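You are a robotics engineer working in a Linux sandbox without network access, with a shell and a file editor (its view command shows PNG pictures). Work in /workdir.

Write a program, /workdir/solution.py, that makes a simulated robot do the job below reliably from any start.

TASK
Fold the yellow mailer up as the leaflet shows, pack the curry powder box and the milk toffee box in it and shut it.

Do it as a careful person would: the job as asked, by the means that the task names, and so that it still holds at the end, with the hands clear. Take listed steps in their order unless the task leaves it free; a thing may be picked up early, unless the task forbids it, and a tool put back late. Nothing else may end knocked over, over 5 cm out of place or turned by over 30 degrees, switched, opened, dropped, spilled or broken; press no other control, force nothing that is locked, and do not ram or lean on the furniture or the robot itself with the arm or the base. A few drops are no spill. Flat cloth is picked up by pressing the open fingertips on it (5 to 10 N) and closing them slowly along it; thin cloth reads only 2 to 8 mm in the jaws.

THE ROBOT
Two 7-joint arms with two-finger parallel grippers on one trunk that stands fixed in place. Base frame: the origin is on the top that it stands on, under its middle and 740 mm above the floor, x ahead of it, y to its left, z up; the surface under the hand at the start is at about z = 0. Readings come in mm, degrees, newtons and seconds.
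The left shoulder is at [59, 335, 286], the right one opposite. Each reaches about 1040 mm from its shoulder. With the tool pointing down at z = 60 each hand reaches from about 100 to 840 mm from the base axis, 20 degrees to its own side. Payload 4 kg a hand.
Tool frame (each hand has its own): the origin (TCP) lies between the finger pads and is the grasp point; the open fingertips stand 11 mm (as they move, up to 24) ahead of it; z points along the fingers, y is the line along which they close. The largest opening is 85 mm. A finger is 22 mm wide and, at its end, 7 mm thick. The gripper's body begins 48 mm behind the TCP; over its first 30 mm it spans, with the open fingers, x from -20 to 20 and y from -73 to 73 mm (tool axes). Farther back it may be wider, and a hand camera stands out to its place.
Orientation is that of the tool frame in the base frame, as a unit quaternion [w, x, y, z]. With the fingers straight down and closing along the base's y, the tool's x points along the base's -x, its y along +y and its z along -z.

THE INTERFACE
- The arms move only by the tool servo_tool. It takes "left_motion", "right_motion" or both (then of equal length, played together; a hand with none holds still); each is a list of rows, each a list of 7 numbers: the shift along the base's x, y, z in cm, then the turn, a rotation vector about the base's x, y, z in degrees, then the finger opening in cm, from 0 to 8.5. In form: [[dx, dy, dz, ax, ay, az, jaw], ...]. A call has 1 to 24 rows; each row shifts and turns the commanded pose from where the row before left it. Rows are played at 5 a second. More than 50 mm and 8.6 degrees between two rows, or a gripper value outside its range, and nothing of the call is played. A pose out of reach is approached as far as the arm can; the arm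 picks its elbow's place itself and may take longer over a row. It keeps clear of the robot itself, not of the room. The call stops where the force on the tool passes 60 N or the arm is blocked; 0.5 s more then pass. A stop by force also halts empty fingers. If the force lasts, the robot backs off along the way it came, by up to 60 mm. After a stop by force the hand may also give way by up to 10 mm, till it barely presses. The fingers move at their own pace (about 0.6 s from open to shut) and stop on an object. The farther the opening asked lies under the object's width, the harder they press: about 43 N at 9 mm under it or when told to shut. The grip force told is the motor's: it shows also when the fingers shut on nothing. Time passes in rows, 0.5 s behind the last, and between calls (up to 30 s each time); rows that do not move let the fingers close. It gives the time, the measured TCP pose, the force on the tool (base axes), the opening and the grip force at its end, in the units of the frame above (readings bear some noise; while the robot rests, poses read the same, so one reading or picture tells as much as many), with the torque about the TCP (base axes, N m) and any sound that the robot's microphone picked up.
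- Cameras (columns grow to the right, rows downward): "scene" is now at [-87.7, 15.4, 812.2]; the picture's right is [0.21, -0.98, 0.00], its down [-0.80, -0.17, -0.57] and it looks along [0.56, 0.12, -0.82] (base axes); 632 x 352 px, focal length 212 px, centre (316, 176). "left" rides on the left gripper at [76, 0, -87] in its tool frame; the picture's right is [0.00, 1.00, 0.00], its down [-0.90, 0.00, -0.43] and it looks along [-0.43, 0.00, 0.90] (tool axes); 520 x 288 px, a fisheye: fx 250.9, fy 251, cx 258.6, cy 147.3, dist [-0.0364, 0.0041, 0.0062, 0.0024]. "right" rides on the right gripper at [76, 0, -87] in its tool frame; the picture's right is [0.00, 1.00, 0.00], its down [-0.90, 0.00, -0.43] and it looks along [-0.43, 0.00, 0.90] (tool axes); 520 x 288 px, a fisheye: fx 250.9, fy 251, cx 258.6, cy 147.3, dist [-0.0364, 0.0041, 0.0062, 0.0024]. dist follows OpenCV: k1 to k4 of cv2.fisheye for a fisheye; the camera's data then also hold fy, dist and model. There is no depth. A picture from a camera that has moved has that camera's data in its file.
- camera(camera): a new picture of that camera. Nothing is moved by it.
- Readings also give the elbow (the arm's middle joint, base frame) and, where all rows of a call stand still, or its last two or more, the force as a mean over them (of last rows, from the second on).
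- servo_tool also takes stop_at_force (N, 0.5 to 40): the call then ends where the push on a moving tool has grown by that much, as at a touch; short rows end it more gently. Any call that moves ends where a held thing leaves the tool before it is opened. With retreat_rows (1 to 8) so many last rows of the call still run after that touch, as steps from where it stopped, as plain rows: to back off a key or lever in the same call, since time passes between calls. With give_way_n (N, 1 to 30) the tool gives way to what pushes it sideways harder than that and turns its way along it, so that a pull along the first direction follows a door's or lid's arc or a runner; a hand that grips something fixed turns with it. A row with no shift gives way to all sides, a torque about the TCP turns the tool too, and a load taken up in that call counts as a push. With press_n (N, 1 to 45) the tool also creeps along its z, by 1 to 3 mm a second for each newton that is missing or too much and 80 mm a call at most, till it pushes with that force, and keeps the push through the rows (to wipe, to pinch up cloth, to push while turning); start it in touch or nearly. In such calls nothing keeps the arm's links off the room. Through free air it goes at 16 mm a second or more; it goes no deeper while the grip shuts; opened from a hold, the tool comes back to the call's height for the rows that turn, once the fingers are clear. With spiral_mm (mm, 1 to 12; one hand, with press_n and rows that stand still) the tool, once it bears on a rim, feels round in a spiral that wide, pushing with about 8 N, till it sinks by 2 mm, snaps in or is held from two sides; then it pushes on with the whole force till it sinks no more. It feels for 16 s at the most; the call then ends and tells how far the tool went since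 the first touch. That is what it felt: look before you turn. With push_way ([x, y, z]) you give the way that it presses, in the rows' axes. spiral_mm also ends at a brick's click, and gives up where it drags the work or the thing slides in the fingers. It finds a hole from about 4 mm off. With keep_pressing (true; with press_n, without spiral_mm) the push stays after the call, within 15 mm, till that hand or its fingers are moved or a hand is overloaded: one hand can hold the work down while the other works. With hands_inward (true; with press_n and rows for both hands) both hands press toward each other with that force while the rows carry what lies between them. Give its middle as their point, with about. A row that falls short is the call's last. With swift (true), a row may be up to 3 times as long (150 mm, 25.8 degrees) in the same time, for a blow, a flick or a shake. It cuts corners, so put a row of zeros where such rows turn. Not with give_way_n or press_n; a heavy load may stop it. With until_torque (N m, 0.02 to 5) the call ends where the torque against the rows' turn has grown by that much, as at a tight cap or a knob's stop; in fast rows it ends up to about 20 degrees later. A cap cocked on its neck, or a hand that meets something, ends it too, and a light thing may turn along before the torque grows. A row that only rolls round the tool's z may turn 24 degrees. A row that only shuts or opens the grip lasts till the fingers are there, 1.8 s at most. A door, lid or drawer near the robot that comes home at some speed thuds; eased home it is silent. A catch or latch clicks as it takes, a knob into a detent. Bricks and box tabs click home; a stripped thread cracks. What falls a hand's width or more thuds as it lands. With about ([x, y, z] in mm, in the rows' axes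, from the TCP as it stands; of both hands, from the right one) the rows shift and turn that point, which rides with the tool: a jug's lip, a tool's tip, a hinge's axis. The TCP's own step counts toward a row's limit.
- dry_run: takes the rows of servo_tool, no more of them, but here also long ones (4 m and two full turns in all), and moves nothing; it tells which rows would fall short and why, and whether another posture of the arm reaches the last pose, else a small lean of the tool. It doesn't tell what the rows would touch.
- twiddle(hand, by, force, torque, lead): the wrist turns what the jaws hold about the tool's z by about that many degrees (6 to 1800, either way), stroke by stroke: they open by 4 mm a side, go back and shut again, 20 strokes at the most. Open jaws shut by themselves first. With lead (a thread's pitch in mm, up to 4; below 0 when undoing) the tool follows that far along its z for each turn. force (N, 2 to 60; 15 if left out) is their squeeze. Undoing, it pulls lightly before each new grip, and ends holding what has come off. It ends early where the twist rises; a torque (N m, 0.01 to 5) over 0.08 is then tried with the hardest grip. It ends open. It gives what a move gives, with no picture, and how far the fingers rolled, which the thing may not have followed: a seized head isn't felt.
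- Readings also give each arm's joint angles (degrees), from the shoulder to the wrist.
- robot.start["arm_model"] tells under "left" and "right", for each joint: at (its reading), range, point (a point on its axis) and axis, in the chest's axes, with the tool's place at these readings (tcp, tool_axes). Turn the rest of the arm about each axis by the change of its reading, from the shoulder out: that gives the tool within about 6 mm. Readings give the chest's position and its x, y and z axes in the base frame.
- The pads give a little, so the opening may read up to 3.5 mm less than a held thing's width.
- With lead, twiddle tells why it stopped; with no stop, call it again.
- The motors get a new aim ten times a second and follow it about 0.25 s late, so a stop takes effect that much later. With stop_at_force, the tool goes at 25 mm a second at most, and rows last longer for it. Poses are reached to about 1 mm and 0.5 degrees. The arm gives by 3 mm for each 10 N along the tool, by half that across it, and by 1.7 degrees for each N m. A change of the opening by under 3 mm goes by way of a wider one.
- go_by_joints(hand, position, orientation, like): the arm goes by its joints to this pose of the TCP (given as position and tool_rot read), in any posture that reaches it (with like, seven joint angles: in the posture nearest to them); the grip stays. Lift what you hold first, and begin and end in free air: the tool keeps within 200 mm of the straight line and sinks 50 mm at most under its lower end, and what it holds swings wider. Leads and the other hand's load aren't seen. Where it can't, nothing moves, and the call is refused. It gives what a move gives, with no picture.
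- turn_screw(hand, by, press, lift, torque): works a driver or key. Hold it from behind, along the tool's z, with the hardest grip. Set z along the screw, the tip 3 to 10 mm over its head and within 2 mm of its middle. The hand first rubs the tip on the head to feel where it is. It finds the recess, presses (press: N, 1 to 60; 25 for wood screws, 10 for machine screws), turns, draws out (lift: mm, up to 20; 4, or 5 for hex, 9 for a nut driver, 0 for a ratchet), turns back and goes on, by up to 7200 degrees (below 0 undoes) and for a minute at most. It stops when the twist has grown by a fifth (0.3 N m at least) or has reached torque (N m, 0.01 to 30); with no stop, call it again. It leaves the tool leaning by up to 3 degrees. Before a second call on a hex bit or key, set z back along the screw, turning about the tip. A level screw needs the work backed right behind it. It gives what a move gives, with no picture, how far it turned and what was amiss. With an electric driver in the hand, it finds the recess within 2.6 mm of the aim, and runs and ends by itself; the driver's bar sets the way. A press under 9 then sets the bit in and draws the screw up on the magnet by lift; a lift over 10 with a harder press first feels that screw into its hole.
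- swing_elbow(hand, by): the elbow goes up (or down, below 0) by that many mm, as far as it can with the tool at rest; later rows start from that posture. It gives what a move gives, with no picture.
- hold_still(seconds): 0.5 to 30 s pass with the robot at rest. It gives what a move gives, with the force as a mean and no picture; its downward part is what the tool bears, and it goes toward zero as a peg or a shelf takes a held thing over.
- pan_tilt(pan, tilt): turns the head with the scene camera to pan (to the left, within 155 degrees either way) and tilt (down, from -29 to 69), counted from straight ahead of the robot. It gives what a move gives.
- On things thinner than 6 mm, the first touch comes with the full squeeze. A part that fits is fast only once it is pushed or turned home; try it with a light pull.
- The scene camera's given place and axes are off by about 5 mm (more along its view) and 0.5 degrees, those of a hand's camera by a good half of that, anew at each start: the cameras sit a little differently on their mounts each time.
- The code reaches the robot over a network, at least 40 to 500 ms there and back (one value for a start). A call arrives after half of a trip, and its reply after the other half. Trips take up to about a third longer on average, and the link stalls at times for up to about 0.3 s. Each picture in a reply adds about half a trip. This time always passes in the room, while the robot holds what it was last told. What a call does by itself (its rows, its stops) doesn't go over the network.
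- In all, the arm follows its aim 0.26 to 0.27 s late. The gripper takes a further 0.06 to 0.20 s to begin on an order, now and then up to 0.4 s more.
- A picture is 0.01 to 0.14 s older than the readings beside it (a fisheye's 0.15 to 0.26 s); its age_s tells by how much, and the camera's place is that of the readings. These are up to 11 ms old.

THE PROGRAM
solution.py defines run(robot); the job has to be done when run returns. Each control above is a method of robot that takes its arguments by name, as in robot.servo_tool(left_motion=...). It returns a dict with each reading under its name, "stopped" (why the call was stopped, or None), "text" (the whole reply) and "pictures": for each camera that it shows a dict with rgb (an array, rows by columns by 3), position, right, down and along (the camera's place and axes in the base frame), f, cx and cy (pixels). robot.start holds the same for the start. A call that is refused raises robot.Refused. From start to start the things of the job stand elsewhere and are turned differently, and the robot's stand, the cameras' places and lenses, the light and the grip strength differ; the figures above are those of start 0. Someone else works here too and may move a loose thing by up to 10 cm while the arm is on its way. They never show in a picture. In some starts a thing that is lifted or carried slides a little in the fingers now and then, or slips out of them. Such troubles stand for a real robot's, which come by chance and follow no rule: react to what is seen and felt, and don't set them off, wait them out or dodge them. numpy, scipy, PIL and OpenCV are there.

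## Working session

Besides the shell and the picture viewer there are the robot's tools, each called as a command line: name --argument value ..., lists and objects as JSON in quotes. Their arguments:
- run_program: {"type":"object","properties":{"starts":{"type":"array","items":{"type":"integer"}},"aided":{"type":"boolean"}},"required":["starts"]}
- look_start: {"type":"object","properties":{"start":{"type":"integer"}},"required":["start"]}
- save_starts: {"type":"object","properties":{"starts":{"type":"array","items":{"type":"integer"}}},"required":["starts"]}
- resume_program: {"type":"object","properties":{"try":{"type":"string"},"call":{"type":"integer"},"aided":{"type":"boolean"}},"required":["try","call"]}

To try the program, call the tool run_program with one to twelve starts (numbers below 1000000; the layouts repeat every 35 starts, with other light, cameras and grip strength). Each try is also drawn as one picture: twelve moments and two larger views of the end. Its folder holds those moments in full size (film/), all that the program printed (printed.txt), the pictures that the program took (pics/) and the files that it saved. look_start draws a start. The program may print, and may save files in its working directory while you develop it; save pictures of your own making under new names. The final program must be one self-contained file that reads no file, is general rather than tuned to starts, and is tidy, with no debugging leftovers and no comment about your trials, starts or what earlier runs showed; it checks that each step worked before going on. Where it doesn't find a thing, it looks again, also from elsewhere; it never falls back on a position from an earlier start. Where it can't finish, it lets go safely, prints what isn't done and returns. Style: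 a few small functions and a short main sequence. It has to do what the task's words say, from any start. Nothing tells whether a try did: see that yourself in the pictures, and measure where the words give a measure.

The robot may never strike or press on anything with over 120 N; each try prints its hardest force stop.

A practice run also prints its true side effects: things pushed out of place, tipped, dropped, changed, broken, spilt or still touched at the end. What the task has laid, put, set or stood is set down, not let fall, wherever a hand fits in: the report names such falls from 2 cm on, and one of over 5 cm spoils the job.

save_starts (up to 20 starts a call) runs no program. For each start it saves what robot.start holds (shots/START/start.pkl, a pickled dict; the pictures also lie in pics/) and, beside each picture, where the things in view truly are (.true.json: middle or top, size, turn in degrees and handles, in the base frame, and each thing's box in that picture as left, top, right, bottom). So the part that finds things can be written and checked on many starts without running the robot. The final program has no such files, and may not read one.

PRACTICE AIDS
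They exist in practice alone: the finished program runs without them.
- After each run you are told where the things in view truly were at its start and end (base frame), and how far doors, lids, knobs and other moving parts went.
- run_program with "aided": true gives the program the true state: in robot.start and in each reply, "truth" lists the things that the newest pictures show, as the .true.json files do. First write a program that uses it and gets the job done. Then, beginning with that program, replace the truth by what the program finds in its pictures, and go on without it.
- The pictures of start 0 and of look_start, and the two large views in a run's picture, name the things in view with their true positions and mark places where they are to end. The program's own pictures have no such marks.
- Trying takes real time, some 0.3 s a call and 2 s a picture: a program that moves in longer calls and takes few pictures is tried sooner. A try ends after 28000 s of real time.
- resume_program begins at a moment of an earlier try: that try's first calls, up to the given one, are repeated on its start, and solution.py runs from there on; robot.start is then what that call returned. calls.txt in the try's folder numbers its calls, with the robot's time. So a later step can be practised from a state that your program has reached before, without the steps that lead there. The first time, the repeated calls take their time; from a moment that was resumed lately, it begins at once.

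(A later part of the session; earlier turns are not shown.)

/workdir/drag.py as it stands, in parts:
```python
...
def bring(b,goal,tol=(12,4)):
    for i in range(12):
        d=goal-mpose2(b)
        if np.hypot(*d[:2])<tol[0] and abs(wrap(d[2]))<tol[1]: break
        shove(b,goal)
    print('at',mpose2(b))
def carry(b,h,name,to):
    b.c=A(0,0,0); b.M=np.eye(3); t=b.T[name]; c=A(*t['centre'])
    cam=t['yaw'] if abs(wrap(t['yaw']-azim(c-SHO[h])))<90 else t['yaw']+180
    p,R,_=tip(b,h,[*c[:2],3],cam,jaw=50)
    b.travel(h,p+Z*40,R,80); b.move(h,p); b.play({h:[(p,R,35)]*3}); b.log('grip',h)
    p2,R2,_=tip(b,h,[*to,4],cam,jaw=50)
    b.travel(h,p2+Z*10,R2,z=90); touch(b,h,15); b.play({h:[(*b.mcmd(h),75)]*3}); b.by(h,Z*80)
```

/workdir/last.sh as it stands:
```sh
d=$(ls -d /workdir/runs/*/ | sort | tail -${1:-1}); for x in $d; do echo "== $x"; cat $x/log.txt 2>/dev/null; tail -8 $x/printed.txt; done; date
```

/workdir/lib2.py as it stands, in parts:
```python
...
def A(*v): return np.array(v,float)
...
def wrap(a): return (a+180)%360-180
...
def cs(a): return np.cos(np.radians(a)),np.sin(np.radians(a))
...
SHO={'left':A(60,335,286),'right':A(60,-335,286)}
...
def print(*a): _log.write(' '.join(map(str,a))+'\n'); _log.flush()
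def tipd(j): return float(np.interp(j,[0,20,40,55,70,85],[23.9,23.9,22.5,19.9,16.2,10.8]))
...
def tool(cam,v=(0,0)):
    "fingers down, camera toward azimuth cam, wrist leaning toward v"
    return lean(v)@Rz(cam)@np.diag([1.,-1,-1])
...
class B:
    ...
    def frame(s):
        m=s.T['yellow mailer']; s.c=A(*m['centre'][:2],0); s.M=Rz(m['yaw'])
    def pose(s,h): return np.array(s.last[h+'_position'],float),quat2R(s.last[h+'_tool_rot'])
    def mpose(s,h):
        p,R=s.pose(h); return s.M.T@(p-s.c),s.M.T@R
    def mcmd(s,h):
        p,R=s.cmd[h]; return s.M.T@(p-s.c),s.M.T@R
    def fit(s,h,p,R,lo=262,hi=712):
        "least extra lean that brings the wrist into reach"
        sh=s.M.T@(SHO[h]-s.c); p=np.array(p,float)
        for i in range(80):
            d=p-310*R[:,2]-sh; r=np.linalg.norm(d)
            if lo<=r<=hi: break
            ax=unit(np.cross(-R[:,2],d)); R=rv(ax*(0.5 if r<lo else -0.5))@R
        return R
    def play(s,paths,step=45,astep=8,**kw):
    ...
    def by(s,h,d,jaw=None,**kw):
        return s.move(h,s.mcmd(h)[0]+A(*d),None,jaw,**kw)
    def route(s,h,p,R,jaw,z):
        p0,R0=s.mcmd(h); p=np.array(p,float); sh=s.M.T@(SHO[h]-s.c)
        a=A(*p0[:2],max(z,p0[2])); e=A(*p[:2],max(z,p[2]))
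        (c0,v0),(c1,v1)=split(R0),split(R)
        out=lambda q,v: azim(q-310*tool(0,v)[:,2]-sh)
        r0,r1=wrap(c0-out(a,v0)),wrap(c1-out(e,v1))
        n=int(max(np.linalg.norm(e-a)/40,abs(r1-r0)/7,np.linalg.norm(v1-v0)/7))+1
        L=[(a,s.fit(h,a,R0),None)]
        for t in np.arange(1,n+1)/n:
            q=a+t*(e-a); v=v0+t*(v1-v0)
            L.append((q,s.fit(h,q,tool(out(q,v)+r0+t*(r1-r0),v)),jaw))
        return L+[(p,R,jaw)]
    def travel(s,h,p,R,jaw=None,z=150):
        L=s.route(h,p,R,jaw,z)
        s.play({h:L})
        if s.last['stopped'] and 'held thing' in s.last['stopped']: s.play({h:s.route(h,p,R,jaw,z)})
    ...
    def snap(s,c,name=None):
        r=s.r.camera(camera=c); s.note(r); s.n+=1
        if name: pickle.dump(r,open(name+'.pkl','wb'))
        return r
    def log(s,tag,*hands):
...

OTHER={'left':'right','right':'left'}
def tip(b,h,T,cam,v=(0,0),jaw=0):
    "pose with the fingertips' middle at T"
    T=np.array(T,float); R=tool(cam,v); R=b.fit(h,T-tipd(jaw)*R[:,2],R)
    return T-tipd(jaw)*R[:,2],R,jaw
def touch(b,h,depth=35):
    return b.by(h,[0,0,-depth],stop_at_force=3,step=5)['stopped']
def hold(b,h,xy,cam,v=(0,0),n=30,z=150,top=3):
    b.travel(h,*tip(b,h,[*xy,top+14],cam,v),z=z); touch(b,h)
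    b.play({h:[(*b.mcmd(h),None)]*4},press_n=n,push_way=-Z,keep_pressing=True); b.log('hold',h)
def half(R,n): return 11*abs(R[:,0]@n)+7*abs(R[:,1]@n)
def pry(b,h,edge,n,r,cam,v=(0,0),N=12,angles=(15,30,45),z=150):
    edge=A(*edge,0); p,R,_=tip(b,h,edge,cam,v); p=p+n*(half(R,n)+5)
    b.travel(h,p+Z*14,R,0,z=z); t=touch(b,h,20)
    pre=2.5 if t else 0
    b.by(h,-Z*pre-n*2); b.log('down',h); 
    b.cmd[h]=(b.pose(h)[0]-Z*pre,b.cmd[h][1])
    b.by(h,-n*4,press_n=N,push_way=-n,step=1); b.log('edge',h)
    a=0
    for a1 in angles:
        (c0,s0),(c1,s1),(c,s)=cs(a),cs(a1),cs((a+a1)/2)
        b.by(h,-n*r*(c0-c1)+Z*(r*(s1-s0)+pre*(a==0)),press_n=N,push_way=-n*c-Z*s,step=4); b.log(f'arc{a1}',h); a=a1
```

View /workdir/v/a.png

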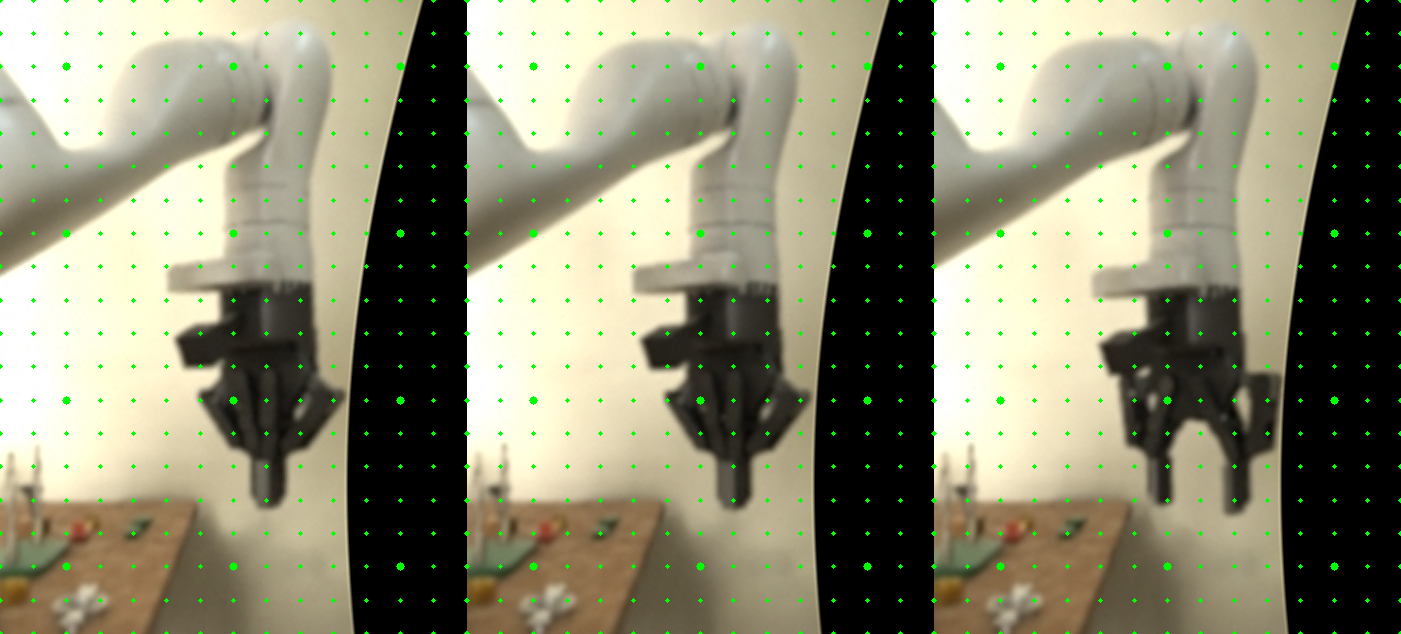

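```bash
cd /workdir; python3 - <<'E'
s=open('/workdir/lib2.py').read()
s=s[:s.index("OTHER={")]
s=s.replace("""        r0,r1=wrap(c0-out(a,v0)),wrap(c1-out(e,v1))
""","""        q7=s.last[h+'_joint angles'][6]
        r0,r1=wrap(c0-out(a,v0)+q7)-q7,wrap(c1-out(e,v1))
""")
s+='''
OTHER={'left':'right','right':'left'}
def balls(j):
    L=[(0,0,-60,25),(0,0,-100,40),(0,0,-150,40),(0,0,-200,42),(0,0,-255,45),(0,0,-310,52),(74,0,-88,28)]
    for s in(-1,1): L+=[(0,s*(j/2+6),-28,17),(0,s*(j/4+28),-46,18),(0,s*(47+j/10),-66,19),(58,s*22,-178,28)]
    return np.array(L,float)
def body(sh,p,R,j):
    "spheres of hand and arm, and how far the pose is from being reachable; p (...,3), R (...,3,3)"
    Bl=balls(j); hand=p[...,None,:]+np.einsum('...ij,kj->...ki',R,Bl[:,:3])
    w=p-310*R[...,2]; d=w-sh; r=np.linalg.norm(d,axis=-1,keepdims=True); u=d/r
    up=Z-u*u[...,2:]; up/=np.linalg.norm(up,axis=-1,keepdims=True)
    rc=np.clip(r,200,733); a=(421**2-314**2+rc**2)/(2*rc); el=sh+u*a+up*np.sqrt(421**2-a*a)
    arm=np.stack([w+t*(el-w) for t in(.25,.5,.75,1)]+[el+t*(sh-el) for t in(.2,.4,.6,.8)],-2)
    j6=np.degrees(np.arccos(np.clip(((w-el)*R[...,2]).sum(-1)/314,-1,1)))
    roll=wrap(np.degrees(np.arctan2(R[...,1,0],R[...,0,0])-np.arctan2(d[...,1],d[...,0])))
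    r=r[...,0]; bad=np.maximum(0,np.maximum(265-r,r-708))+2*np.maximum(0,j6-108)+np.maximum(0,abs(roll)-150)
    return np.concatenate([hand,arm],-2),np.r_[Bl[:,3],[48]*8],bad
MAST=np.array([(0,0,30,55),(10,0,110,62)]+[(-45,0,z,62) for z in range(190,800,70)],float)
def gap(C,r,P):
    "least clearance between spheres C (...,n,3), r and spheres P (m,4)"
    d2=(C*C).sum(-1)[...,None]+(P[:,:3]**2).sum(-1)-2*C@P[:,:3].T
    return (np.sqrt(np.maximum(d2,0))-r[:,None]-P[:,3]).min((-1,-2))
def other_balls(b,h):
    o=OTHER[h]; C,r,_=body(b.M.T@(SHO[o]-b.c),*b.mpose(o),b.jaw[o]); return np.c_[C,r]
LEANS=np.array([(x,y) for x in range(-40,41,5) for y in range(-40,41,5) if np.hypot(x,y)<=41],float)
def stance(b,h,tips,cams=range(0,360,45),v0=(0,0),jaw=0,avoid=None,stiff=(1,1),alone=False,tag=''):
    tips=np.array(tips,float).reshape(-1,3); v0=np.broadcast_to(np.array(v0,float),(len(tips),2))
    keep=np.unique(np.linspace(0,len(tips)-1,5).round().astype(int)); tips,v0=tips[keep],v0[keep]
    cams=np.array(list(cams),float); V=LEANS[:,None]+v0
    Ln=Rot.from_rotvec(np.radians(np.stack([-V[...,1],V[...,0],0*V[...,0]],-1).reshape(-1,3))).as_matrix().reshape(*V.shape[:2],3,3)
    R=Ln[None]@np.array([tool(c) for c in cams])[:,None,None]
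    p=tips-tipd(jaw)*R[...,2]; sh=b.M.T@(SHO[h]-b.c)
    C,r,bad=body(sh,p,R,jaw); n=len(balls(0))
    mast=np.c_[(MAST[:,:3]-b.c)@b.M,MAST[:,3]]; col=np.array([(*sh[:2],z,50) for z in (40,120,200,286)])
    g={'other':gap(C,r,other_balls(b,h))+(1000 if alone else 0),'mast':gap(C,r,mast),'own':gap(C[...,:n,:],r[:n],col),'table':(C[...,2]-r).min(-1)+15}
    if avoid is not None: g['avoid']=gap(C,r,avoid)+20
    cost=(bad**2+sum(np.maximum(0,32-x)**2 for x in g.values())).max(-1)+0.25*((LEANS*stiff)**2).sum(-1)
    i,j=np.unravel_index(cost.argmin(),cost.shape)
    print(f'   stance {tag} {h} cam {cams[i]:.0f} lean {LEANS[j]} bad {bad[i,j].max():.0f}',{k:int(x[i,j].min()) for k,x in g.items()})
    return cams[i],LEANS[j]
def at(T,cam,v=(0,0),jaw=0):
    R=tool(cam,v); return np.array(T,float)-tipd(jaw)*R[:,2],R,jaw
def tip(b,h,T,cam,v=(0,0),jaw=0):
    T=np.array(T,float); R=tool(cam,v); R=b.fit(h,T-tipd(jaw)*R[:,2],R)
    return T-tipd(jaw)*R[:,2],R,jaw
def touch(b,h,depth=35):
    return b.by(h,[0,0,-depth],stop_at_force=3,step=5)['stopped']
def columns(*xy,r=45): return np.array([(x,y,z,r) for x,y in xy for z in range(90,400,60)],float)
def hold(b,h,xy,avoid,v0=(0,0),n=30,z=150,top=3,cams=range(0,360,45)):
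    cam,v=stance(b,h,[*xy,top],cams,v0=v0,avoid=avoid,tag='hold'); v=v+v0
    b.travel(h,*at([*xy,top+16],cam,v),z=z); touch(b,h)
    b.play({h:[(*b.mcmd(h),None)]*4},press_n=n,push_way=-Z,keep_pressing=True); b.log('hold',h)
def half(R,n): return 11*abs(R[:,0]@n)+7*abs(R[:,1]@n)
def pry(b,h,edge,n,r,N=12,angles=(18,36,54),z=150,avoid=None):
    edge=A(*edge,0)
    cam,v=stance(b,h,[edge+n*12,edge-n*20+Z*45],range(0,360,90),stiff=1+2*abs(n[:2]),avoid=avoid,tag='pry')
    p,R,_=at(edge,cam,v); p=p+n*(half(R,n)+5)
    b.travel(h,p+Z*14,R,0,z=z); t=touch(b,h,20)
    pre=2.5 if t else 0
    b.by(h,-Z*pre-n*2); b.log('down',h); 
    b.cmd[h]=(b.pose(h)[0]-Z*pre,b.cmd[h][1])
    b.by(h,-n*4,press_n=N,push_way=-n,step=1); b.log('edge',h)
    a=0
    for a1 in angles:
        (c0,s0),(c1,s1),(c,s)=cs(a),cs(a1),cs((a+a1)/2)
        b.by(h,-n*r*(c0-c1)+Z*(r*(s1-s0)+pre*(a==0)),press_n=N,push_way=-n*c-Z*s,step=5); b.log(f'arc{a1}',h); a=a1
def sweep(b,h,tips,tag,v0=(0,0),z=150,step=10,cams=range(0,360,45),jaw=0,each=True,**kw):
    v0=np.broadcast_to(np.array(v0,float),(len(tips),2))
    cam,v=stance(b,h,tips,cams,v0,jaw,tag=tag,**kw)
    L=[at(T,cam,v+w,jaw) for T,w in zip(tips,v0)]
    b.travel(h,*L[0],z=z)
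    if each:
        for q in L[1:]: b.play({h:[q]},step=step); b.log(tag,h)
    else: b.play({h:L[1:]},step=step); b.log(tag,h)
    return cam,v
def side(b,h): return np.sign((b.M.T@(SHO[h]-SHO[OTHER[h]]))[0])
def away(b,h,z=150):
    s=side(b,h); p,R=b.mcmd(h); q=A(s*230,-20,z)
    b.play({h:[(A(*p[:2],max(z,p[2])),b.fit(h,A(*p[:2],max(z,p[2])),R),None),(q,b.fit(h,q,R),None)]})
def lid_balls(bk=83,l=0,t=25):
    P=[]
    d=lambda a:A(0,cs(a)[0],cs(a)[1]); o=A(0,51.5,0)+61*d(bk)
    for u in (0,25,50,75,100):
        w={0:77,25:115,50:130,75:130,100:77}[u]
        P+=[o+u*d(bk+l)+X*x for x in np.linspace(-w,w,9)]
    for u in (27,54): P+=[o+100*d(bk+l)+u*d(bk+l+t)+X*x for x in np.linspace(-70,70,6)]
    return np.c_[P,[2]*len(P)]
'''
open('/workdir/lib2.py','w').write(s)
E
cat > steps.py <<'E'
def lifts(b,w):
    o=OTHER[w]; s=side(b,w)
    away(b,w)
    hold(b,o,(-s*5,40),columns((s*25,-100),(s*25,240),(s*130,40)))
    pry(b,w,(s*25,-113),-Y,61.5)
    b.by(w,[0,15,-8],step=10); b.log('push',w); b.by(w,[0,-35,30]); b.log('rel',w)
    away(b,w)
    pry(b,w,(s*15,266),Y,54,angles=(18,36,54))
    b.by(w,[0,40,10]); b.log('rel',w)
    away(b,w)
def walls(b,w):
    o=OTHER[w]; s=side(b,w)
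    hold(b,o,(-s*152,0),np.r_[lid_balls(145),lid_balls(115),lid_balls(85),columns((0,0))],n=38)
    T=[A(0,-120,28)+s*25*X]+[A(s*25,-51.5-48*cs(a)[0]-9*cs(a)[1],48*cs(a)[1]-9*cs(a)[0]) for a in (70,90,110,125,138,146)]
    T[1][2]=T[2][2]=35
    sweep(b,w,T,'front',cams=(0,180))
    b.by(w,[0,-25,45]); b.log('rel',w); away(b,w)
E
cat lib2.py drag.py steps.py > solution.py; cat >> solution.py <<'E'
def run(robot):
    b=B(robot)
    carry(b,'right','milk toffee box',(200,-60))
    bring(b,A(400,400,-174),(20,8))
    bring(b,A(350,400,-110))
    b.snap('scene'); b.frame(); b.log('STATION')
    lifts(b,'left'); b.log('LIFTED')
    walls(b,'left')
    b.snap('scene')
E
```

```text
(no output)
```

run_program --starts '[12]' --aided true

```text
start 12: the program ran to its end; ended at 186 s after 141 calls; force stops 0; side effects: stove leaflet was pushed out of place; parcel leaflet is still touched; picture: runs/020_start12/film.png
truly, at the start (base frame, mm): yellow mailer middle [466.0, 427.0, 2.0], turned -174.0 degrees; curry powder box middle [843.0, 416.0, 9.0], turned 21.0 degrees; yellow mailer inside top [466.0, 423.0, 3.0], turned -174.0 degrees; milk toffee box middle [213.0, 219.0, 9.0], turned -95.0 degrees; leaflet middle [530.0, 46.0, 133.0], turned 180.0 degrees; yellow mailer front wall middle [457.0, 509.0, 2.0], turned to 0.0 degrees (shut 90.0, open 0.0); yellow mailer right front ear middle [350.0, 496.0, 2.0], turned to -0.0 degrees (shut 90.0, open 0.0); yellow mailer right outer wall middle [348.0, 414.0, 2.0], turned to -0.0 degrees (shut 90.0, open 0.0); yellow mailer right wall top middle [314.0, 411.0, 2.0], turned to -0.0 degrees (shut 90.0, open 0.0); yellow mailer back wall middle [475.0, 346.0, 2.0], turned to -0.0 degrees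 (shut 90.0, open 0.0); yellow mailer right back ear middle [368.0, 336.0, 2.0], turned to 0.0 degrees (shut 90.0, open 0.0); yellow mailer right inner wall middle [281.0, 407.0, 2.0], turned to -0.0 degrees (shut 90.0, open 0.0); yellow mailer left front ear middle [564.0, 519.0, 2.0], turned to -0.0 degrees (shut 90.0, open 0.0); yellow mailer left outer wall middle [584.0, 440.0, 2.0], turned to -0.0 degrees (shut 90.0, open 0.0); yellow mailer left back ear middle [581.0, 359.0, 2.0], turned to 0.0 degrees (shut 90.0, open 0.0); yellow mailer left wall top middle [618.0, 444.0, 2.0], turned to -0.0 degrees (shut 90.0, open 0.0)
truly, at the end (base frame, mm): yellow mailer middle [408.0, 372.0, 2.0], turned -173.0 degrees; curry powder box middle [843.0, 416.0, 9.0], turned 21.0 degrees; yellow mailer inside top [408.0, 368.0, 3.0], turned -173.0 degrees; milk toffee box middle [221.0, 222.0, 9.0], turned -68.0 degrees; yellow mailer right lid wing middle [328.0, 199.0, 2.0], turned to 0.1 degrees (shut 90.0, open 0.0); yellow mailer right back ear middle [311.0, 279.0, 2.0], turned to 0.3 degrees (shut 90.0, open 0.0); yellow mailer right wall top middle [256.0, 354.0, 2.0], turned to 0.0 degrees (shut 90.0, open 0.0); yellow mailer right inner wall middle [223.0, 350.0, 2.0], turned to 0.0 degrees (shut 90.0, open 0.0); yellow mailer right outer wall middle [290.0, 358.0, 2.0], turned to 0.0 degrees (shut 90.0, open 0.0); yellow mailer lid middle [427.0, 211.0, 2.0], turned to 0.0 degrees (shut 90.0, open 0.0); yellow mailer left inner wall middle [592.0, 394.0, 2.0], turned to 0.0 degrees (shut 90.0, open 0.0); yellow mailer left wall top middle [560.0, 390.0, 2.0], turned to -0.0 degrees (shut 90.0, open 0.0); yellow mailer left front ear middle [505.0, 465.0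, 2.0], turned to 0.0 degrees (shut 90.0, open 0.0); yellow mailer back wall middle [418.0, 290.0, 2.0], turned to -0.0 degrees (shut 90.0, open 0.0); yellow mailer tuck flap middle [436.0, 135.0, 2.0], turned to 0.1 degrees (shut 90.0, open 0.0); yellow mailer left outer wall middle [526.0, 386.0, 2.0], turned to 0.0 degrees (shut 90.0, open 0.0)
truly, parts that move: yellow mailer front wall turns from 90 (shut) to 0 (open) degrees: 0 at the start, 0 to 1.9 on the way, 0.9 at the end; yellow mailer right front ear turns from 90 (shut) to 0 (open) degrees: -0 at the start, -0 to -0 on the way, 0 at the end; yellow mailer right outer wall turns from 90 (shut) to 0 (open) degrees: -0 at the start, -0 to -0 on the way, 0 at the end; yellow mailer right wall top turns from 90 (shut) to 0 (open) degrees: -0 at the start, -0 to -0 on the way, 0 at the end; yellow mailer back wall turns from 90 (shut) to 0 (open) degrees: -0 at the start, -0 to 3.7 on the way, -0 at the end; yellow mailer right back ear turns from 90 (shut) to 0 (open) degrees: 0 at the start, 0 to 0.3 on the way, 0.3 at the end; yellow mailer right inner wall turns from 90 (shut) to 0 (open) degrees: -0 at the start, -0 to -0 on the way, 0 at the end; yellow mailer left front ear turns from 90 (shut) to 0 (open) degrees: -0 at the start, -0 to -0 on the way, 0 at the end
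```

```bash
cd /workdir; ./last.sh | cut -c1-200
```

```text
== /workdir/runs/020_start12/
   >> right hand out of reach, approached as far as the arm can: row 16 (row 16: joint 6, 7 at its end (1 is at the shoulder); short by 8.0 mm and 7.0 degrees)
   >> right hand out of reach, approached as far as the arm can: row 1 (row 1: joint 6, 7 at its end (1 is at the shoulder); short by 8.0 mm and 7.0 degrees)
   >> the right upper arm leant on something, up to 45 N
   >> hardest press of base, trunk or arm so far: 44 N
   >> right hand out of reach, approached as far as the arm can: row 2 (row 2: joint 7 at its end (1 is at the shoulder); short by 1.0 mm and 7.0 degrees)
   >> the right upper arm leant on something, up to 62 N
   >> hardest press of base, trunk or arm so far: 59 N
   >> stopped in row 3 (right hand): the arm was blocked (upper arm on something outside); the commanded pose is now the measured one
  4    9.2 grip       R[220.3 223.5  38.1] f[ 0.6 -0.4 -1.2] j48.1 g36 |  | m[466. 427.   2.] yaw-174
   >> right hand out of reach, approached as far as the arm can: row 3 (row 3: joint 7 at its end (1 is at the shoulder); short by 8.0 mm and 5.0 degrees)
   >> the right upper arm leant on something, up to 53 N
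   >> hardest press of base, trunk or arm so far: 59 N
   >> right hand out of reach, approached as far as the arm can: row 1 (row 1: joint 7 at its end (1 is at the shoulder); short by 10.0 mm and 6.0 degrees)
   >> the right upper arm leant on something, up to 64 N
   >> hardest press of base, trunk or arm so far: 59 N
   >> the right upper arm leant on something, up to 64 N
   >> hardest press of base, trunk or arm so far: 59 N
   >> the right upper arm leant on something, up to 6 N
   >> hardest press of base, trunk or arm so far: 59 N
   >> right hand out of reach, approached as far as the arm can: row 1 (row 1: joint 7 at its end (1 is at the shoulder); short by 8.0 mm and 0.0 degrees)
   >> the right upper arm leant on something, up to 5 N
   >> hardest press of base, trunk or arm so far: 59 N
stroke [ 466.  427. -174.] -> [ 400.  400. -174.] {'left': (array([469., 397.]), array([355., 351.]))}
   >> hardest press of base, trunk or arm so far: 59 N
   >> hardest press of base, trunk or arm so far: 59 N
   >> hardest press of base, trunk or arm so far: 59 N
   >> hardest press of base, trunk or arm so far: 59 N
   >> hardest press of base, trunk or arm so far: 59 N
 14   28.2 stroke     L[360.1 351.8  26.8] f[ 4.1  2.2 13. ] j0.0 g26 |  | m[401. 405.   2.] yaw-170
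   >> hardest press of base, trunk or arm so far: 59 N
at [ 401.  405. -170.]
stroke [ 401.  405. -170.] -> [ 371.2  402.1 -135. ] {'left': (array([517., 441.]), array([394., 539.])), 'right': (array([341., 227.]), array([485., 218.]))}
   >> right hand out of reach, approached as far as the arm can: row 2 (row 2: joint 7 at its end (1 is at the shoulder); short by 11.0 mm and 6.0 degrees)
   >> hardest press of base, trunk or arm so far: 59 N
   >> hardest press of base, trunk or arm so far: 59 N
   >> right hand out of reach, approached as far as the arm can: row 1 (row 1: joint 7 at its end (1 is at the shoulder); short by 5.0 mm and 3.0 degrees)
   >> hardest press of base, trunk or arm so far: 59 N
   >> right hand out of reach, approached as far as the arm can: row 1 (row 1: joint 7 at its end (1 is at the shoulder); short by 6.0 mm and 3.0 degrees)
   >> hardest press of base, trunk or arm so far: 59 N
   >> hardest press of base, trunk or arm so far: 59 N
   >> right hand out of reach, approached as far as the arm can: row 1 (row 1: joint 7 at its end (1 is at the shoulder); short by 9.0 mm and 4.0 degrees)
   >> hardest press of base, trunk or arm so far: 59 N
   >> right hand out of reach, approached as far as the arm can: row 1 (row 1: joint 7 at its end (1 is at the shoulder); short by 7.0 mm and 0.0 degrees)
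   >> the right upper arm leant on something, up to 11 N
   >> hardest press of base, trunk or arm so far: 59 N
 22   36.5 stroke     L[395.2 385.7  46.5] f[0.5 0.7 0.4] j0.0 g29 R[224.8 218.3  95.9] f[ 0.2  0.  -0.4] j0.0 g29 |  | m[401. 406.   2.] yaw-170
   >> right hand out of reach, approached as far as the arm can: row 1 (row 1: joint 7 at its end (1 is at the shoulder); short by 39.0 mm and 0.0 degrees)
   >> the right upper arm leant on something, up to 42 N
   >> hardest press of base, trunk or arm so far: 59 N
stroke [ 401.  406. -170.] -> [ 371.2  402.5 -135. ] {'left': (array([517., 442.]), array([394., 539.])), 'right': (array([341., 228.]), array([485., 218.]))}
   >> right hand out of reach, approached as far as the arm can: row 2 (row 2: joint 7 at its end (1 is at the shoulder); short by 10.0 mm and 6.0 degrees)
   >> the right upper arm leant on something, up to 40 N
   >> hardest press of base, trunk or arm so far: 59 N
   >> the right upper arm leant on something, up to 39 N
   >> hardest press of base, trunk or arm so far: 59 N
   >> right hand out of reach, approached as far as the arm can: row 1 (row 1: joint 7 at its end (1 is at the shoulder); short by 5.0 mm and 3.0 degrees)
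   >> the right upper arm leant on something, up to 39 N
   >> hardest press of base, trunk or arm so far: 59 N
   >> the right upper arm leant on something, up to 51 N
   >> hardest press of base, trunk or arm so far: 59 N
   >> right hand out of reach, approached as far as the arm can: row 1 (row 1: joint 7 at its end (1 is at the shoulder); short by 9.0 mm and 4.0 degrees)
   >> the right upper arm leant on something, up to 52 N
   >> hardest press of base, trunk or arm so far: 59 N
   >> right hand out of reach, approached as far as the arm can: row 1 (row 1: joint 7 at its end (1 is at the shoulder); short by 8.0 mm and 0.0 degrees)
   >> the right upper arm leant on something, up to 46 N
   >> hardest press of base, trunk or arm so far: 59 N
 29   43.6 stroke     L[425.7 411.7  58.9] f[-0.8  0.1 -0.8] j0.0 g29 R[228.6 217.5  85. ] f[ 0.2 -0.3  0.1] j0.0 g29 |  | m[401. 415.   2.] yaw-170
   >> right hand out of reach, approached as far as the arm can: row 1 (row 1: joint 7 at its end (1 is at the shoulder); short by 39.0 mm and 0.0 degrees)
   >> the right upper arm leant on something, up to 28 N
   >> hardest press of base, trunk or arm so far: 59 N
stroke [ 402.  428. -170.] -> [ 371.7  411.7 -135. ] {'left': (array([515., 478.]), array([378., 546.])), 'right': (array([342., 250.]), array([485., 218.]))}
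   >> right hand out of reach, approached as far as the arm can: row 2 (row 2: joint 7 at its end (1 is at the shoulder); short by 10.0 mm and 6.0 degrees)
   >> hardest press of base, trunk or arm so far: 59 N
   >> hardest press of base, trunk or arm so far: 59 N
   >> right hand out of reach, approached as far as the arm can: row 1 (row 1: joint 7 at its end (1 is at the shoulder); short by 6.0 mm and 3.0 degrees)
   >> hardest press of base, trunk or arm so far: 59 N
   >> hardest press of base, trunk or arm so far: 59 N
   >> right hand out of reach, approached as far as the arm can: row 1 (row 1: joint 7 at its end (1 is at the shoulder); short by 9.0 mm and 4.0 degrees)
   >> hardest press of base, trunk or arm so far: 59 N
   >> right hand out of reach, approached as far as the arm can: row 1 (row 1: joint 7 at its end (1 is at the shoulder); short by 8.0 mm and 0.0 degrees)
   >> the right upper arm leant on something, up to 4 N
   >> hardest press of base, trunk or arm so far: 59 N
 36   50.5 stroke     L[451.2 444.1  62.3] f[-0.7 -0.5  0.7] j0.0 g29 R[229.9 215.2  68.9] f[ 0.3 -0.5  0. ] j0.0 g29 |  | m[402. 428.   2.] yaw-170
   >> right hand out of reach, approached as far as the arm can: row 1 (row 1: joint 7 at its end (1 is at the shoulder); short by 40.0 mm and 0.0 degrees)
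   >> hardest press of base, trunk or arm so far: 59 N
stroke [ 402.  428. -170.] -> [ 371.7  411.7 -135. ] {'left': (array([515., 478.]), array([378., 546.])), 'right': (array([342., 250.]), array([485., 218.]))}
   >> right hand out of reach, approached as far as the arm can: row 2 (row 2: joint 7 at its end (1 is at the shoulder); short by 9.0 mm and 6.0 degrees)
   >> hardest press of base, trunk or arm so far: 59 N
   >> hardest press of base, trunk or arm so far: 59 N
   >> right hand out of reach, approached as far as the arm can: row 1 (row 1: joint 7 at its end (1 is at the shoulder); short by 6.0 mm and 3.0 degrees)
   >> hardest press of base, trunk or arm so far: 59 N
   >> the right upper arm leant on something, up to 11 N
   >> hardest press of base, trunk or arm so far: 59 N
   >> right hand out of reach, approached as far as the arm can: row 1 (row 1: joint 7 at its end (1 is at the shoulder); short by 9.0 mm and 4.0 degrees)
   >> the right upper arm leant on something, up to 12 N
   >> hardest press of base, trunk or arm so far: 59 N
   >> right hand out of reach, approached as far as the arm can: row 1 (row 1: joint 7 at its end (1 is at the shoulder); short by 8.0 mm and 0.0 degrees)
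   >> the right upper arm leant on something, up to 25 N
   >> hardest press of base, trunk or arm so far: 59 N
 43   57.7 stroke     L[476.9 468.6  60.4] f[-0.1  0.6  0. ] j0.0 g29 R[233.  214.2  57.1] f[1.  0.4 0.1] j0.0 g29 |  | m[402. 428.   2.] yaw-170
   >> right hand out of reach, approached as far as the arm can: row 1 (row 1: joint 7 at its end (1 is at the shoulder); short by 30.0 mm and 0.0 degrees)
   >> hardest press of base, trunk or arm so far: 59 N
stroke [ 402.  428. -170.] -> [ 371.7  411.7 -135. ] {'left': (array([515., 478.]), array([378., 546.])), 'right': (array([342., 250.]), array([485., 218.]))}
   >> right hand out of reach, approached as far as the arm can: row 2 (row 2: joint 7 at its end (1 is at the shoulder); short by 10.0 mm and 6.0 degrees)
   >> hardest press of base, trunk or arm so far: 59 N
   >> hardest press of base, trunk or arm so far: 59 N
   >> right hand out of reach, approached as far as the arm can: row 1 (row 1: joint 7 at its end (1 is at the shoulder); short by 6.0 mm and 3.0 degrees)
   >> hardest press of base, trunk or arm so far: 59 N
   >> hardest press of base, trunk or arm so far: 59 N
   >> right hand out of reach, approached as far as the arm can: row 1 (row 1: joint 7 at its end (1 is at the shoulder); short by 9.0 mm and 4.0 degrees)
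   >> hardest press of base, trunk or arm so far: 59 N
   >> right hand out of reach, approached as far as the arm can: row 1 (row 1: joint 7 at its end (1 is at the shoulder); short by 8.0 mm and 0.0 degrees)
   >> the right upper arm leant on something, up to 7 N
   >> hardest press of base, trunk or arm so far: 59 N
 50   64.7 stroke     L[487.1 479.1  58.5] f[0.8 0.7 0. ] j0.0 g29 R[236.  211.7  57.6] f[-0.3 -0.7 -0.1] j0.0 g29 |  | m[402. 428.   2.] yaw-170
   >> right hand out of reach, approached as far as the arm can: row 1 (row 1: joint 7 at its end (1 is at the shoulder); short by 31.0 mm and 1.0 degrees)
   >> hardest press of base, trunk or arm so far: 59 N
stroke [ 402.  428. -170.] -> [ 371.7  411.7 -135. ] {'left': (array([515., 478.]), array([378., 546.])), 'right': (array([342., 250.]), array([485., 218.]))}
   >> right hand out of reach, approached as far as the arm can: row 2 (row 2: joint 7 at its end (1 is at the shoulder); short by 10.0 mm and 6.0 degrees)
   >> hardest press of base, trunk or arm so far: 59 N
   >> hardest press of base, trunk or arm so far: 59 N
   >> right hand out of reach, approached as far as the arm can: row 1 (row 1: joint 7 at its end (1 is at the shoulder); short by 5.0 mm and 4.0 degrees)
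   >> hardest press of base, trunk or arm so far: 59 N
   >> hardest press of base, trunk or arm so far: 59 N
   >> right hand out of reach, approached as far as the arm can: row 1 (row 1: joint 7 at its end (1 is at the shoulder); short by 9.0 mm and 4.0 degrees)
   >> hardest press of base, trunk or arm so far: 59 N
   >> right hand out of reach, approached as far as the arm can: row 1 (row 1: joint 7 at its end (1 is at the shoulder); short by 8.0 mm and 0.0 degrees)
   >> hardest press of base, trunk or arm so far: 59 N
 57   71.5 stroke     L[504.2 484.9  44.1] f[ 0.8 -0.4  0.3] j0.0 g29 R[240.9 209.9  56.2] f[-0.4 -0.3 -0.5] j0.0 g29 |  | m[402. 428.   2.] yaw-170
   >> right hand out of reach, approached as far as the arm can: row 1 (row 1: joint 7 at its end (1 is at the shoulder); short by 31.0 mm and 1.0 degrees)
   >> hardest press of base, trunk or arm so far: 59 N
stroke [ 402.  428. -170.] -> [ 371.7  411.7 -135. ] {'left': (array([515., 478.]), array([378., 546.])), 'right': (array([342., 250.]), array([485., 218.]))}
   >> right hand out of reach, approached as far as the arm can: row 2 (row 2: joint 7 at its end (1 is at the shoulder); short by 9.0 mm and 6.0 degrees)
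   >> hardest press of base, trunk or arm so far: 59 N
   >> hardest press of base, trunk or arm so far: 59 N
   >> right hand out of reach, approached as far as the arm can: row 1 (row 1: joint 7 at its end (1 is at the shoulder); short by 6.0 mm and 4.0 degrees)
   >> hardest press of base, trunk or arm so far: 59 N
   >> hardest press of base, trunk or arm so far: 59 N
   >> right hand out of reach, approached as far as the arm can: row 1 (row 1: joint 7 at its end (1 is at the shoulder); short by 9.0 mm and 4.0 degrees)
   >> hardest press of base, trunk or arm so far: 59 N
   >> right hand out of reach, approached as far as the arm can: row 1 (row 1: joint 7 at its end (1 is at the shoulder); short by 8.0 mm and 0.0 degrees)
   >> hardest press of base, trunk or arm so far: 59 N
 64   78.5 stroke     L[503.2 483.3  44.1] f[-0.3  0.  -0.2] j0.0 g29 R[243.9 207.8  55.9] f[ 0.8 -0.4 -0.1] j0.0 g29 |  | m[402. 428.   2.] yaw-170
   >> right hand out of reach, approached as far as the arm can: row 1 (row 1: joint 7 at its end (1 is at the shoulder); short by 31.0 mm and 1.0 degrees)
   >> hardest press of base, trunk or arm so far: 59 N
stroke [ 402.  428. -170.] -> [ 371.7  411.7 -135. ] {'left': (array([515., 478.]), array([378., 546.])), 'right': (array([342., 250.]), array([485., 218.]))}
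   >> right hand out of reach, approached as far as the arm can: row 2 (row 2: joint 7 at its end (1 is at the shoulder); short by 8.0 mm and 6.0 degrees)
   >> hardest press of base, trunk or arm so far: 59 N
   >> hardest press of base, trunk or arm so far: 59 N
   >> right hand out of reach, approached as far as the arm can: row 1 (row 1: joint 7 at its end (1 is at the shoulder); short by 7.0 mm and 4.0 degrees)
   >> hardest press of base, trunk or arm so far: 59 N
   >> hardest press of base, trunk or arm so far: 59 N
   >> right hand out of reach, approached as far as the arm can: row 1 (row 1: joint 7 at its end (1 is at the shoulder); short by 9.0 mm and 5.0 degrees)
   >> hardest press of base, trunk or arm so far: 59 N
   >> right hand out of reach, approached as far as the arm can: row 1 (row 1: joint 7 at its end (1 is at the shoulder); short by 9.0 mm and 0.0 degrees)
   >> hardest press of base, trunk or arm so far: 59 N
 71   85.4 stroke     L[504.1 484.3  43.5] f[ 0.   0.3 -0.4] j0.0 g29 R[246.9 206.3  57.4] f[-0.4 -0.2  0.6] j0.0 g28 |  | m[402. 428.   2.] yaw-170
   >> right hand out of reach, approached as far as the arm can: row 1 (row 1: joint 7 at its end (1 is at the shoulder); short by 40.0 mm and 0.0 degrees)
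   >> hardest press of base, trunk or arm so far: 59 N
stroke [ 402.  428. -170.] -> [ 371.7  411.7 -135. ] {'left': (array([515., 478.]), array([378., 546.])), 'right': (array([342., 250.]), array([485., 218.]))}
   >> right hand out of reach, approached as far as the arm can: row 2 (row 2: joint 7 at its end (1 is at the shoulder); short by 9.0 mm and 6.0 degrees)
   >> hardest press of base, trunk or arm so far: 59 N
   >> hardest press of base, trunk or arm so far: 59 N
   >> right hand out of reach, approached as far as the arm can: row 1 (row 1: joint 7 at its end (1 is at the shoulder); short by 6.0 mm and 4.0 degrees)
   >> hardest press of base, trunk or arm so far: 59 N
   >> hardest press of base, trunk or arm so far: 59 N
   >> right hand out of reach, approached as far as the arm can: row 1 (row 1: joint 7 at its end (1 is at the shoulder); short by 9.0 mm and 5.0 degrees)
   >> hardest press of base, trunk or arm so far: 59 N
   >> right hand out of reach, approached as far as the arm can: row 1 (row 1: joint 7 at its end (1 is at the shoulder); short by 9.0 mm and 0.0 degrees)
   >> hardest press of base, trunk or arm so far: 59 N
 78   92.4 stroke     L[503.8 484.3  45.1] f[-0.3 -0.7 -0.1] j0.0 g29 R[248.8 205.6  56.7] f[-0.4  0.5 -0.5] j0.0 g29 |  | m[402. 428.   2.] yaw-170
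   >> right hand out of reach, approached as far as the arm can: row 1 (row 1: joint 7 at its end (1 is at the shoulder); short by 30.0 mm and 1.0 degrees)
   >> hardest press of base, trunk or arm so far: 59 N
stroke [ 402.  428. -170.] -> [ 371.7  411.7 -135. ] {'left': (array([515., 478.]), array([378., 546.])), 'right': (array([342., 250.]), array([485., 218.]))}
   >> right hand out of reach, approached as far as the arm can: row 2 (row 2: joint 7 at its end (1 is at the shoulder); short by 8.0 mm and 6.0 degrees)
   >> hardest press of base, trunk or arm so far: 59 N
   >> hardest press of base, trunk or arm so far: 59 N
   >> right hand out of reach, approached as far as the arm can: row 1 (row 1: joint 7 at its end (1 is at the shoulder); short by 6.0 mm and 4.0 degrees)
   >> hardest press of base, trunk or arm so far: 59 N
   >> hardest press of base, trunk or arm so far: 59 N
   >> right hand out of reach, approached as far as the arm can: row 1 (row 1: joint 7 at its end (1 is at the shoulder); short by 9.0 mm and 5.0 degrees)
   >> hardest press of base, trunk or arm so far: 59 N
   >> right hand out of reach, approached as far as the arm can: row 1 (row 1: joint 7 at its end (1 is at the shoulder); short by 9.0 mm and 0.0 degrees)
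   >> hardest press of base, trunk or arm so far: 59 N
 85   99.2 stroke     L[503.9 484.   43.7] f[-0.7 -0.2 -0.2] j0.0 g29 R[252.2 204.   57.3] f[0.2 0.4 0. ] j0.0 g29 |  | m[402. 428.   2.] yaw-170
   >> right hand out of reach, approached as far as the arm can: row 1 (row 1: joint 7 at its end (1 is at the shoulder); short by 30.0 mm and 1.0 degrees)
   >> hardest press of base, trunk or arm so far: 59 N
stroke [ 402.  428. -170.] -> [ 371.7  411.7 -135. ] {'left': (array([515., 478.]), array([378., 546.])), 'right': (array([342., 250.]), array([485., 218.]))}
   >> right hand out of reach, approached as far as the arm can: row 2 (row 2: joint 7 at its end (1 is at the shoulder); short by 8.0 mm and 6.0 degrees)
   >> hardest press of base, trunk or arm so far: 59 N
   >> hardest press of base, trunk or arm so far: 59 N
   >> right hand out of reach, approached as far as the arm can: row 1 (row 1: joint 7 at its end (1 is at the shoulder); short by 6.0 mm and 4.0 degrees)
   >> hardest press of base, trunk or arm so far: 59 N
   >> hardest press of base, trunk or arm so far: 59 N
   >> right hand out of reach, approached as far as the arm can: row 1 (row 1: joint 7 at its end (1 is at the shoulder); short by 9.0 mm and 5.0 degrees)
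   >> hardest press of base, trunk or arm so far: 59 N
   >> right hand out of reach, approached as far as the arm can: row 1 (row 1: joint 7 at its end (1 is at the shoulder); short by 9.0 mm and 0.0 degrees)
   >> hardest press of base, trunk or arm so far: 59 N
 92  106.2 stroke     L[503.7 483.4  44.2] f[-0.4  0.4 -0.5] j0.0 g29 R[255.8 201.6  57.3] f[ 0.1  0.2 -0.8] j0.0 g29 |  | m[402. 428.   2.] yaw-170
   >> right hand out of reach, approached as far as the arm can: row 1 (row 1: joint 7 at its end (1 is at the shoulder); short by 41.0 mm and 0.0 degrees)
   >> hardest press of base, trunk or arm so far: 59 N
stroke [ 402.  428. -170.] -> [ 371.7  411.7 -135. ] {'left': (array([515., 478.]), array([378., 546.])), 'right': (array([342., 250.]), array([485., 218.]))}
   >> right hand out of reach, approached as far as the arm can: row 2 (row 2: joint 7 at its end (1 is at the shoulder); short by 8.0 mm and 6.0 degrees)
   >> hardest press of base, trunk or arm so far: 59 N
   >> hardest press of base, trunk or arm so far: 59 N
   >> right hand out of reach, approached as far as the arm can: row 1 (row 1: joint 7 at its end (1 is at the shoulder); short by 6.0 mm and 4.0 degrees)
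   >> hardest press of base, trunk or arm so far: 59 N
   >> the right upper arm leant on something, up to 5 N
   >> hardest press of base, trunk or arm so far: 59 N
   >> right hand out of reach, approached as far as the arm can: row 1 (row 1: joint 7 at its end (1 is at the shoulder); short by 9.0 mm and 5.0 degrees)
   >> hardest press of base, trunk or arm so far: 59 N
   >> right hand out of reach, approached as far as the arm can: row 1 (row 1: joint 7 at its end (1 is at the shoulder); short by 8.0 mm and 0.0 degrees)
   >> hardest press of base, trunk or arm so far: 59 N
 99  113.2 stroke     L[505.4 484.7  44.1] f[ 0.5 -0.5 -0.8] j0.0 g29 R[258.5 200.1  57.3] f[0.2 0.1 0. ] j0.0 g29 |  | m[402. 428.   2.] yaw-170
   >> right hand out of reach, approached as far as the arm can: row 1 (row 1: joint 7 at its end (1 is at the shoulder); short by 30.0 mm and 1.0 degrees)
   >> hardest press of base, trunk or arm so far: 59 N
at [ 402.  428. -170.]
101  114.1 STATION    |  | m[0. 0. 2.] yaw-170
   >> hardest press of base, trunk or arm so far: 59 N
   stance hold right cam 0 lean [10. 15.] bad 0 {'other': 115, 'mast': 132, 'own': 596, 'table': 48, 'avoid': 66}
   >> right hand out of reach, approached as far as the arm can: row 2 (row 2: joint 6, 7 at its end (1 is at the shoulder); short by 22.0 mm and 1.0 degrees)
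   >> hardest press of base, trunk or arm so far: 59 N
   >> right hand out of reach, approached as far as the arm can: row 1 (row 1: joint 7 at its end (1 is at the shoulder); short by 6.0 mm and 7.0 degrees)
   >> hardest press of base, trunk or arm so far: 59 N
   >> hardest press of base, trunk or arm so far: 59 N
   >> hardest press of base, trunk or arm so far: 59 N
106  122.0 hold       R[180.  202.3  68.6] f[-0.1  0.2  0.6] j0.0 g29 |  | m[0. 0. 2.] yaw-170
   stance pry left cam 90 lean [0. 0.] bad 0 {'other': 122, 'mast': 275, 'own': 285, 'table': 49}
   >> the right upper arm leant on something, up to 8 N
   >> hardest press of base, trunk or arm so far: 59 N
   >> the right upper arm leant on something, up to 7 N
   >> hardest press of base, trunk or arm so far: 59 N
   >> the right upper arm leant on something, up to 7 N
   >> hardest press of base, trunk or arm so far: 59 N
   >> the right upper arm leant on something, up to 7 N
   >> hardest press of base, trunk or arm so far: 59 N
110  132.3 down       L[ -23.5 -130.1   23.8] f[ 1.7 -2.6  4.9] j0.0 g29 |  | m[0. 0. 2.] yaw-170
   >> the right upper arm leant on something, up to 7 N
   >> hardest press of base, trunk or arm so far: 59 N
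111  133.8 edge       L[ -24.6 -117.9   23.8] f[-0.6 -2.7  4.3] j0.0 g29 |  | m[-0.1  5.1  2. ] yaw-170
   >> the right upper arm leant on something, up to 7 N
   >> hardest press of base, trunk or arm so far: 59 N
112  135.5 arc18      L[-24.3 -96.4  40.5] f[-1.  -0.8  0.3] j0.0 g29 | Lid=1 | m[ 2.5 26.  11. ] yaw-171 tilt3
   >> the right upper arm leant on something, up to 7 N
   >> hardest press of base, trunk or arm so far: 59 N
113  137.0 arc36      L[-24.2 -70.6  48.5] f[-0.3 -1.5 -0.3] j0.0 g29 | Lid=1 B=1 | m[ 4.9 50.9 16. ] yaw-173 tilt4
   >> the right upper arm leant on something, up to 8 N
   >> hardest press of base, trunk or arm so far: 59 N
114  138.5 arc54      L[-24.9 -49.1  51.6] f[-0.9 -7.9  0.7] j0.0 g26 | F=2 Lid=3 B=4 | m[ 4.5 71.3 11. ] yaw-173 tilt7
   >> the right upper arm leant on something, up to 9 N
   >> hardest press of base, trunk or arm so far: 59 N
115  139.7 push       L[-24.4 -29.4  42. ] f[0.4 0.3 0.3] j0.0 g29 | F=1 | m[ 3.1 69.5  2. ] yaw-173
   >> the right upper arm leant on something, up to 5 N
   >> hardest press of base, trunk or arm so far: 59 N
116  140.8 rel        L[-25.  -63.8  72.1] f[-0.6 -0.4  0.6] j0.0 g29 | F=1 | m[ 3.1 69.5  2. ] yaw-173
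   >> the right upper arm leant on something, up to 4 N
   >> hardest press of base, trunk or arm so far: 59 N
   stance pry left cam 0 lean [0. 0.] bad 0 {'other': 40, 'mast': 239, 'own': 287, 'table': 49}
   >> hardest press of base, trunk or arm so far: 59 N
   >> hardest press of base, trunk or arm so far: 59 N
   >> hardest press of base, trunk or arm so far: 59 N
120  150.8 down       L[-15.5 277.   26.7] f[0.1 3.1 5. ] j0.0 g25 |  | m[ 2.9 68.5  2. ] yaw-174
   >> hardest press of base, trunk or arm so far: 59 N
121  152.3 edge       L[-15.1 264.   26.6] f[0.5 2.1 5.6] j0.0 g26 |  | m[ 3.  57.3  2. ] yaw-173
   >> hardest press of base, trunk or arm so far: 59 N
122  153.8 arc18      L[-14.2 243.2  40.8] f[-0.   0.4 -0.7] j0.0 g28 |  | m[ 3.8 56.2  2. ] yaw-173
   >> hardest press of base, trunk or arm so far: 59 N
123  155.3 arc36      L[-15.5 217.7  47.5] f[ 0.3 -0.9  0.5] j0.0 g28 |  | m[ 3.8 56.2  2. ] yaw-173
   >> hardest press of base, trunk or arm so far: 59 N
124  156.9 arc54      L[-15.3 191.6  44.5] f[-0.7  0.2  0.3] j0.0 g29 |  | m[ 3.8 56.2  2. ] yaw-173
   >> hardest press of base, trunk or arm so far: 59 N
125  157.8 rel        L[-14.5 230.2  55.7] f[ 0.5 -0.3 -0.5] j0.0 g29 |  | m[ 3.8 56.2  2. ] yaw-173
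   >> hardest press of base, trunk or arm so far: 59 N
126  160.8 LIFTED     |  | m[ 3.8 56.2  2. ] yaw-173
   stance hold right cam 0 lean [10. 20.] bad 0 {'other': 26, 'mast': 76, 'own': 532, 'table': 46, 'avoid': 25}
   >> right hand out of reach, approached as far as the arm can: row 3 (row 3: joint 7 at its end (1 is at the shoulder); short by 6.0 mm and 7.0 degrees)
   >> hardest press of base, trunk or arm so far: 59 N
   >> right hand out of reach, approached as far as the arm can: row 1 (row 1: joint 7 at its end (1 is at the shoulder); short by 6.0 mm and 7.0 degrees)
   >> hardest press of base, trunk or arm so far: 59 N
   >> hardest press of base, trunk or arm so far: 59 N
   >> hardest press of base, trunk or arm so far: 59 N
130  167.2 hold       R[180.7 203.2  76.4] f[-0.1 -0.9  0.5] j0.0 g29 |  | m[ 3.8 56.2  2. ] yaw-173
   stance front left cam 180 lean [0. 0.] bad 0 {'other': 104, 'mast': 269, 'own': 287, 'table': 77}
   >> the right upper arm leant on something, up to 7 N
   >> hardest press of base, trunk or arm so far: 59 N
   >> the right upper arm leant on something, up to 6 N
   >> hardest press of base, trunk or arm so far: 59 N
   >> the right upper arm leant on something, up to 6 N
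   >> hardest press of base, trunk or arm so far: 59 N
133  176.2 front      L[-23.8 -77.4  59. ] f[-0.5 -1.3  0.5] j0.0 g29 | F=1 | m[ 3.8 56.2  2. ] yaw-173
   >> the right upper arm leant on something, up to 6 N
   >> hardest press of base, trunk or arm so far: 59 N
134  177.3 front      L[-23.7 -61.3  58.9] f[ 0.3 -0.6 -0.2] j0.0 g29 | F=1 | m[ 3.8 56.2  2. ] yaw-173
   >> the right upper arm leant on something, up to 6 N
   >> hardest press of base, trunk or arm so far: 59 N
135  178.6 front      L[-23.8 -44.6  72.4] f[-0.8 -0.6  0.3] j0.0 g29 | F=1 | m[ 3.8 56.2  2. ] yaw-173
   >> the right upper arm leant on something, up to 6 N
   >> hardest press of base, trunk or arm so far: 59 N
136  179.8 front      L[-23.7 -32.   68.4] f[ 0.1 -0.5  0.3] j0.0 g29 | F=1 | m[ 3.8 56.2  2. ] yaw-173
   >> the right upper arm leant on something, up to 6 N
   >> hardest press of base, trunk or arm so far: 59 N
137  180.8 front      L[-24.5 -22.4  62.6] f[-0.1  0.  -0.9] j0.0 g30 | F=1 | m[ 3.8 56.2  2. ] yaw-173
   >> the right upper arm leant on something, up to 6 N
   >> hardest press of base, trunk or arm so far: 59 N
138  181.8 front      L[-23.5 -16.4  57.9] f[-0.1  0.5 -0.1] j0.0 g29 | F=1 | m[ 3.8 56.2  2. ] yaw-173
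   >> the right upper arm leant on something, up to 7 N
   >> hardest press of base, trunk or arm so far: 59 N
139  182.9 rel        L[-22.7 -42.7 104.2] f[ 0.5 -0.9  0. ] j0.0 g29 | F=1 | m[ 3.8 56.2  2. ] yaw-173
   >> the right upper arm leant on something, up to 7 N
   >> hardest press of base, trunk or arm so far: 59 N
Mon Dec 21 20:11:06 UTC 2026
```

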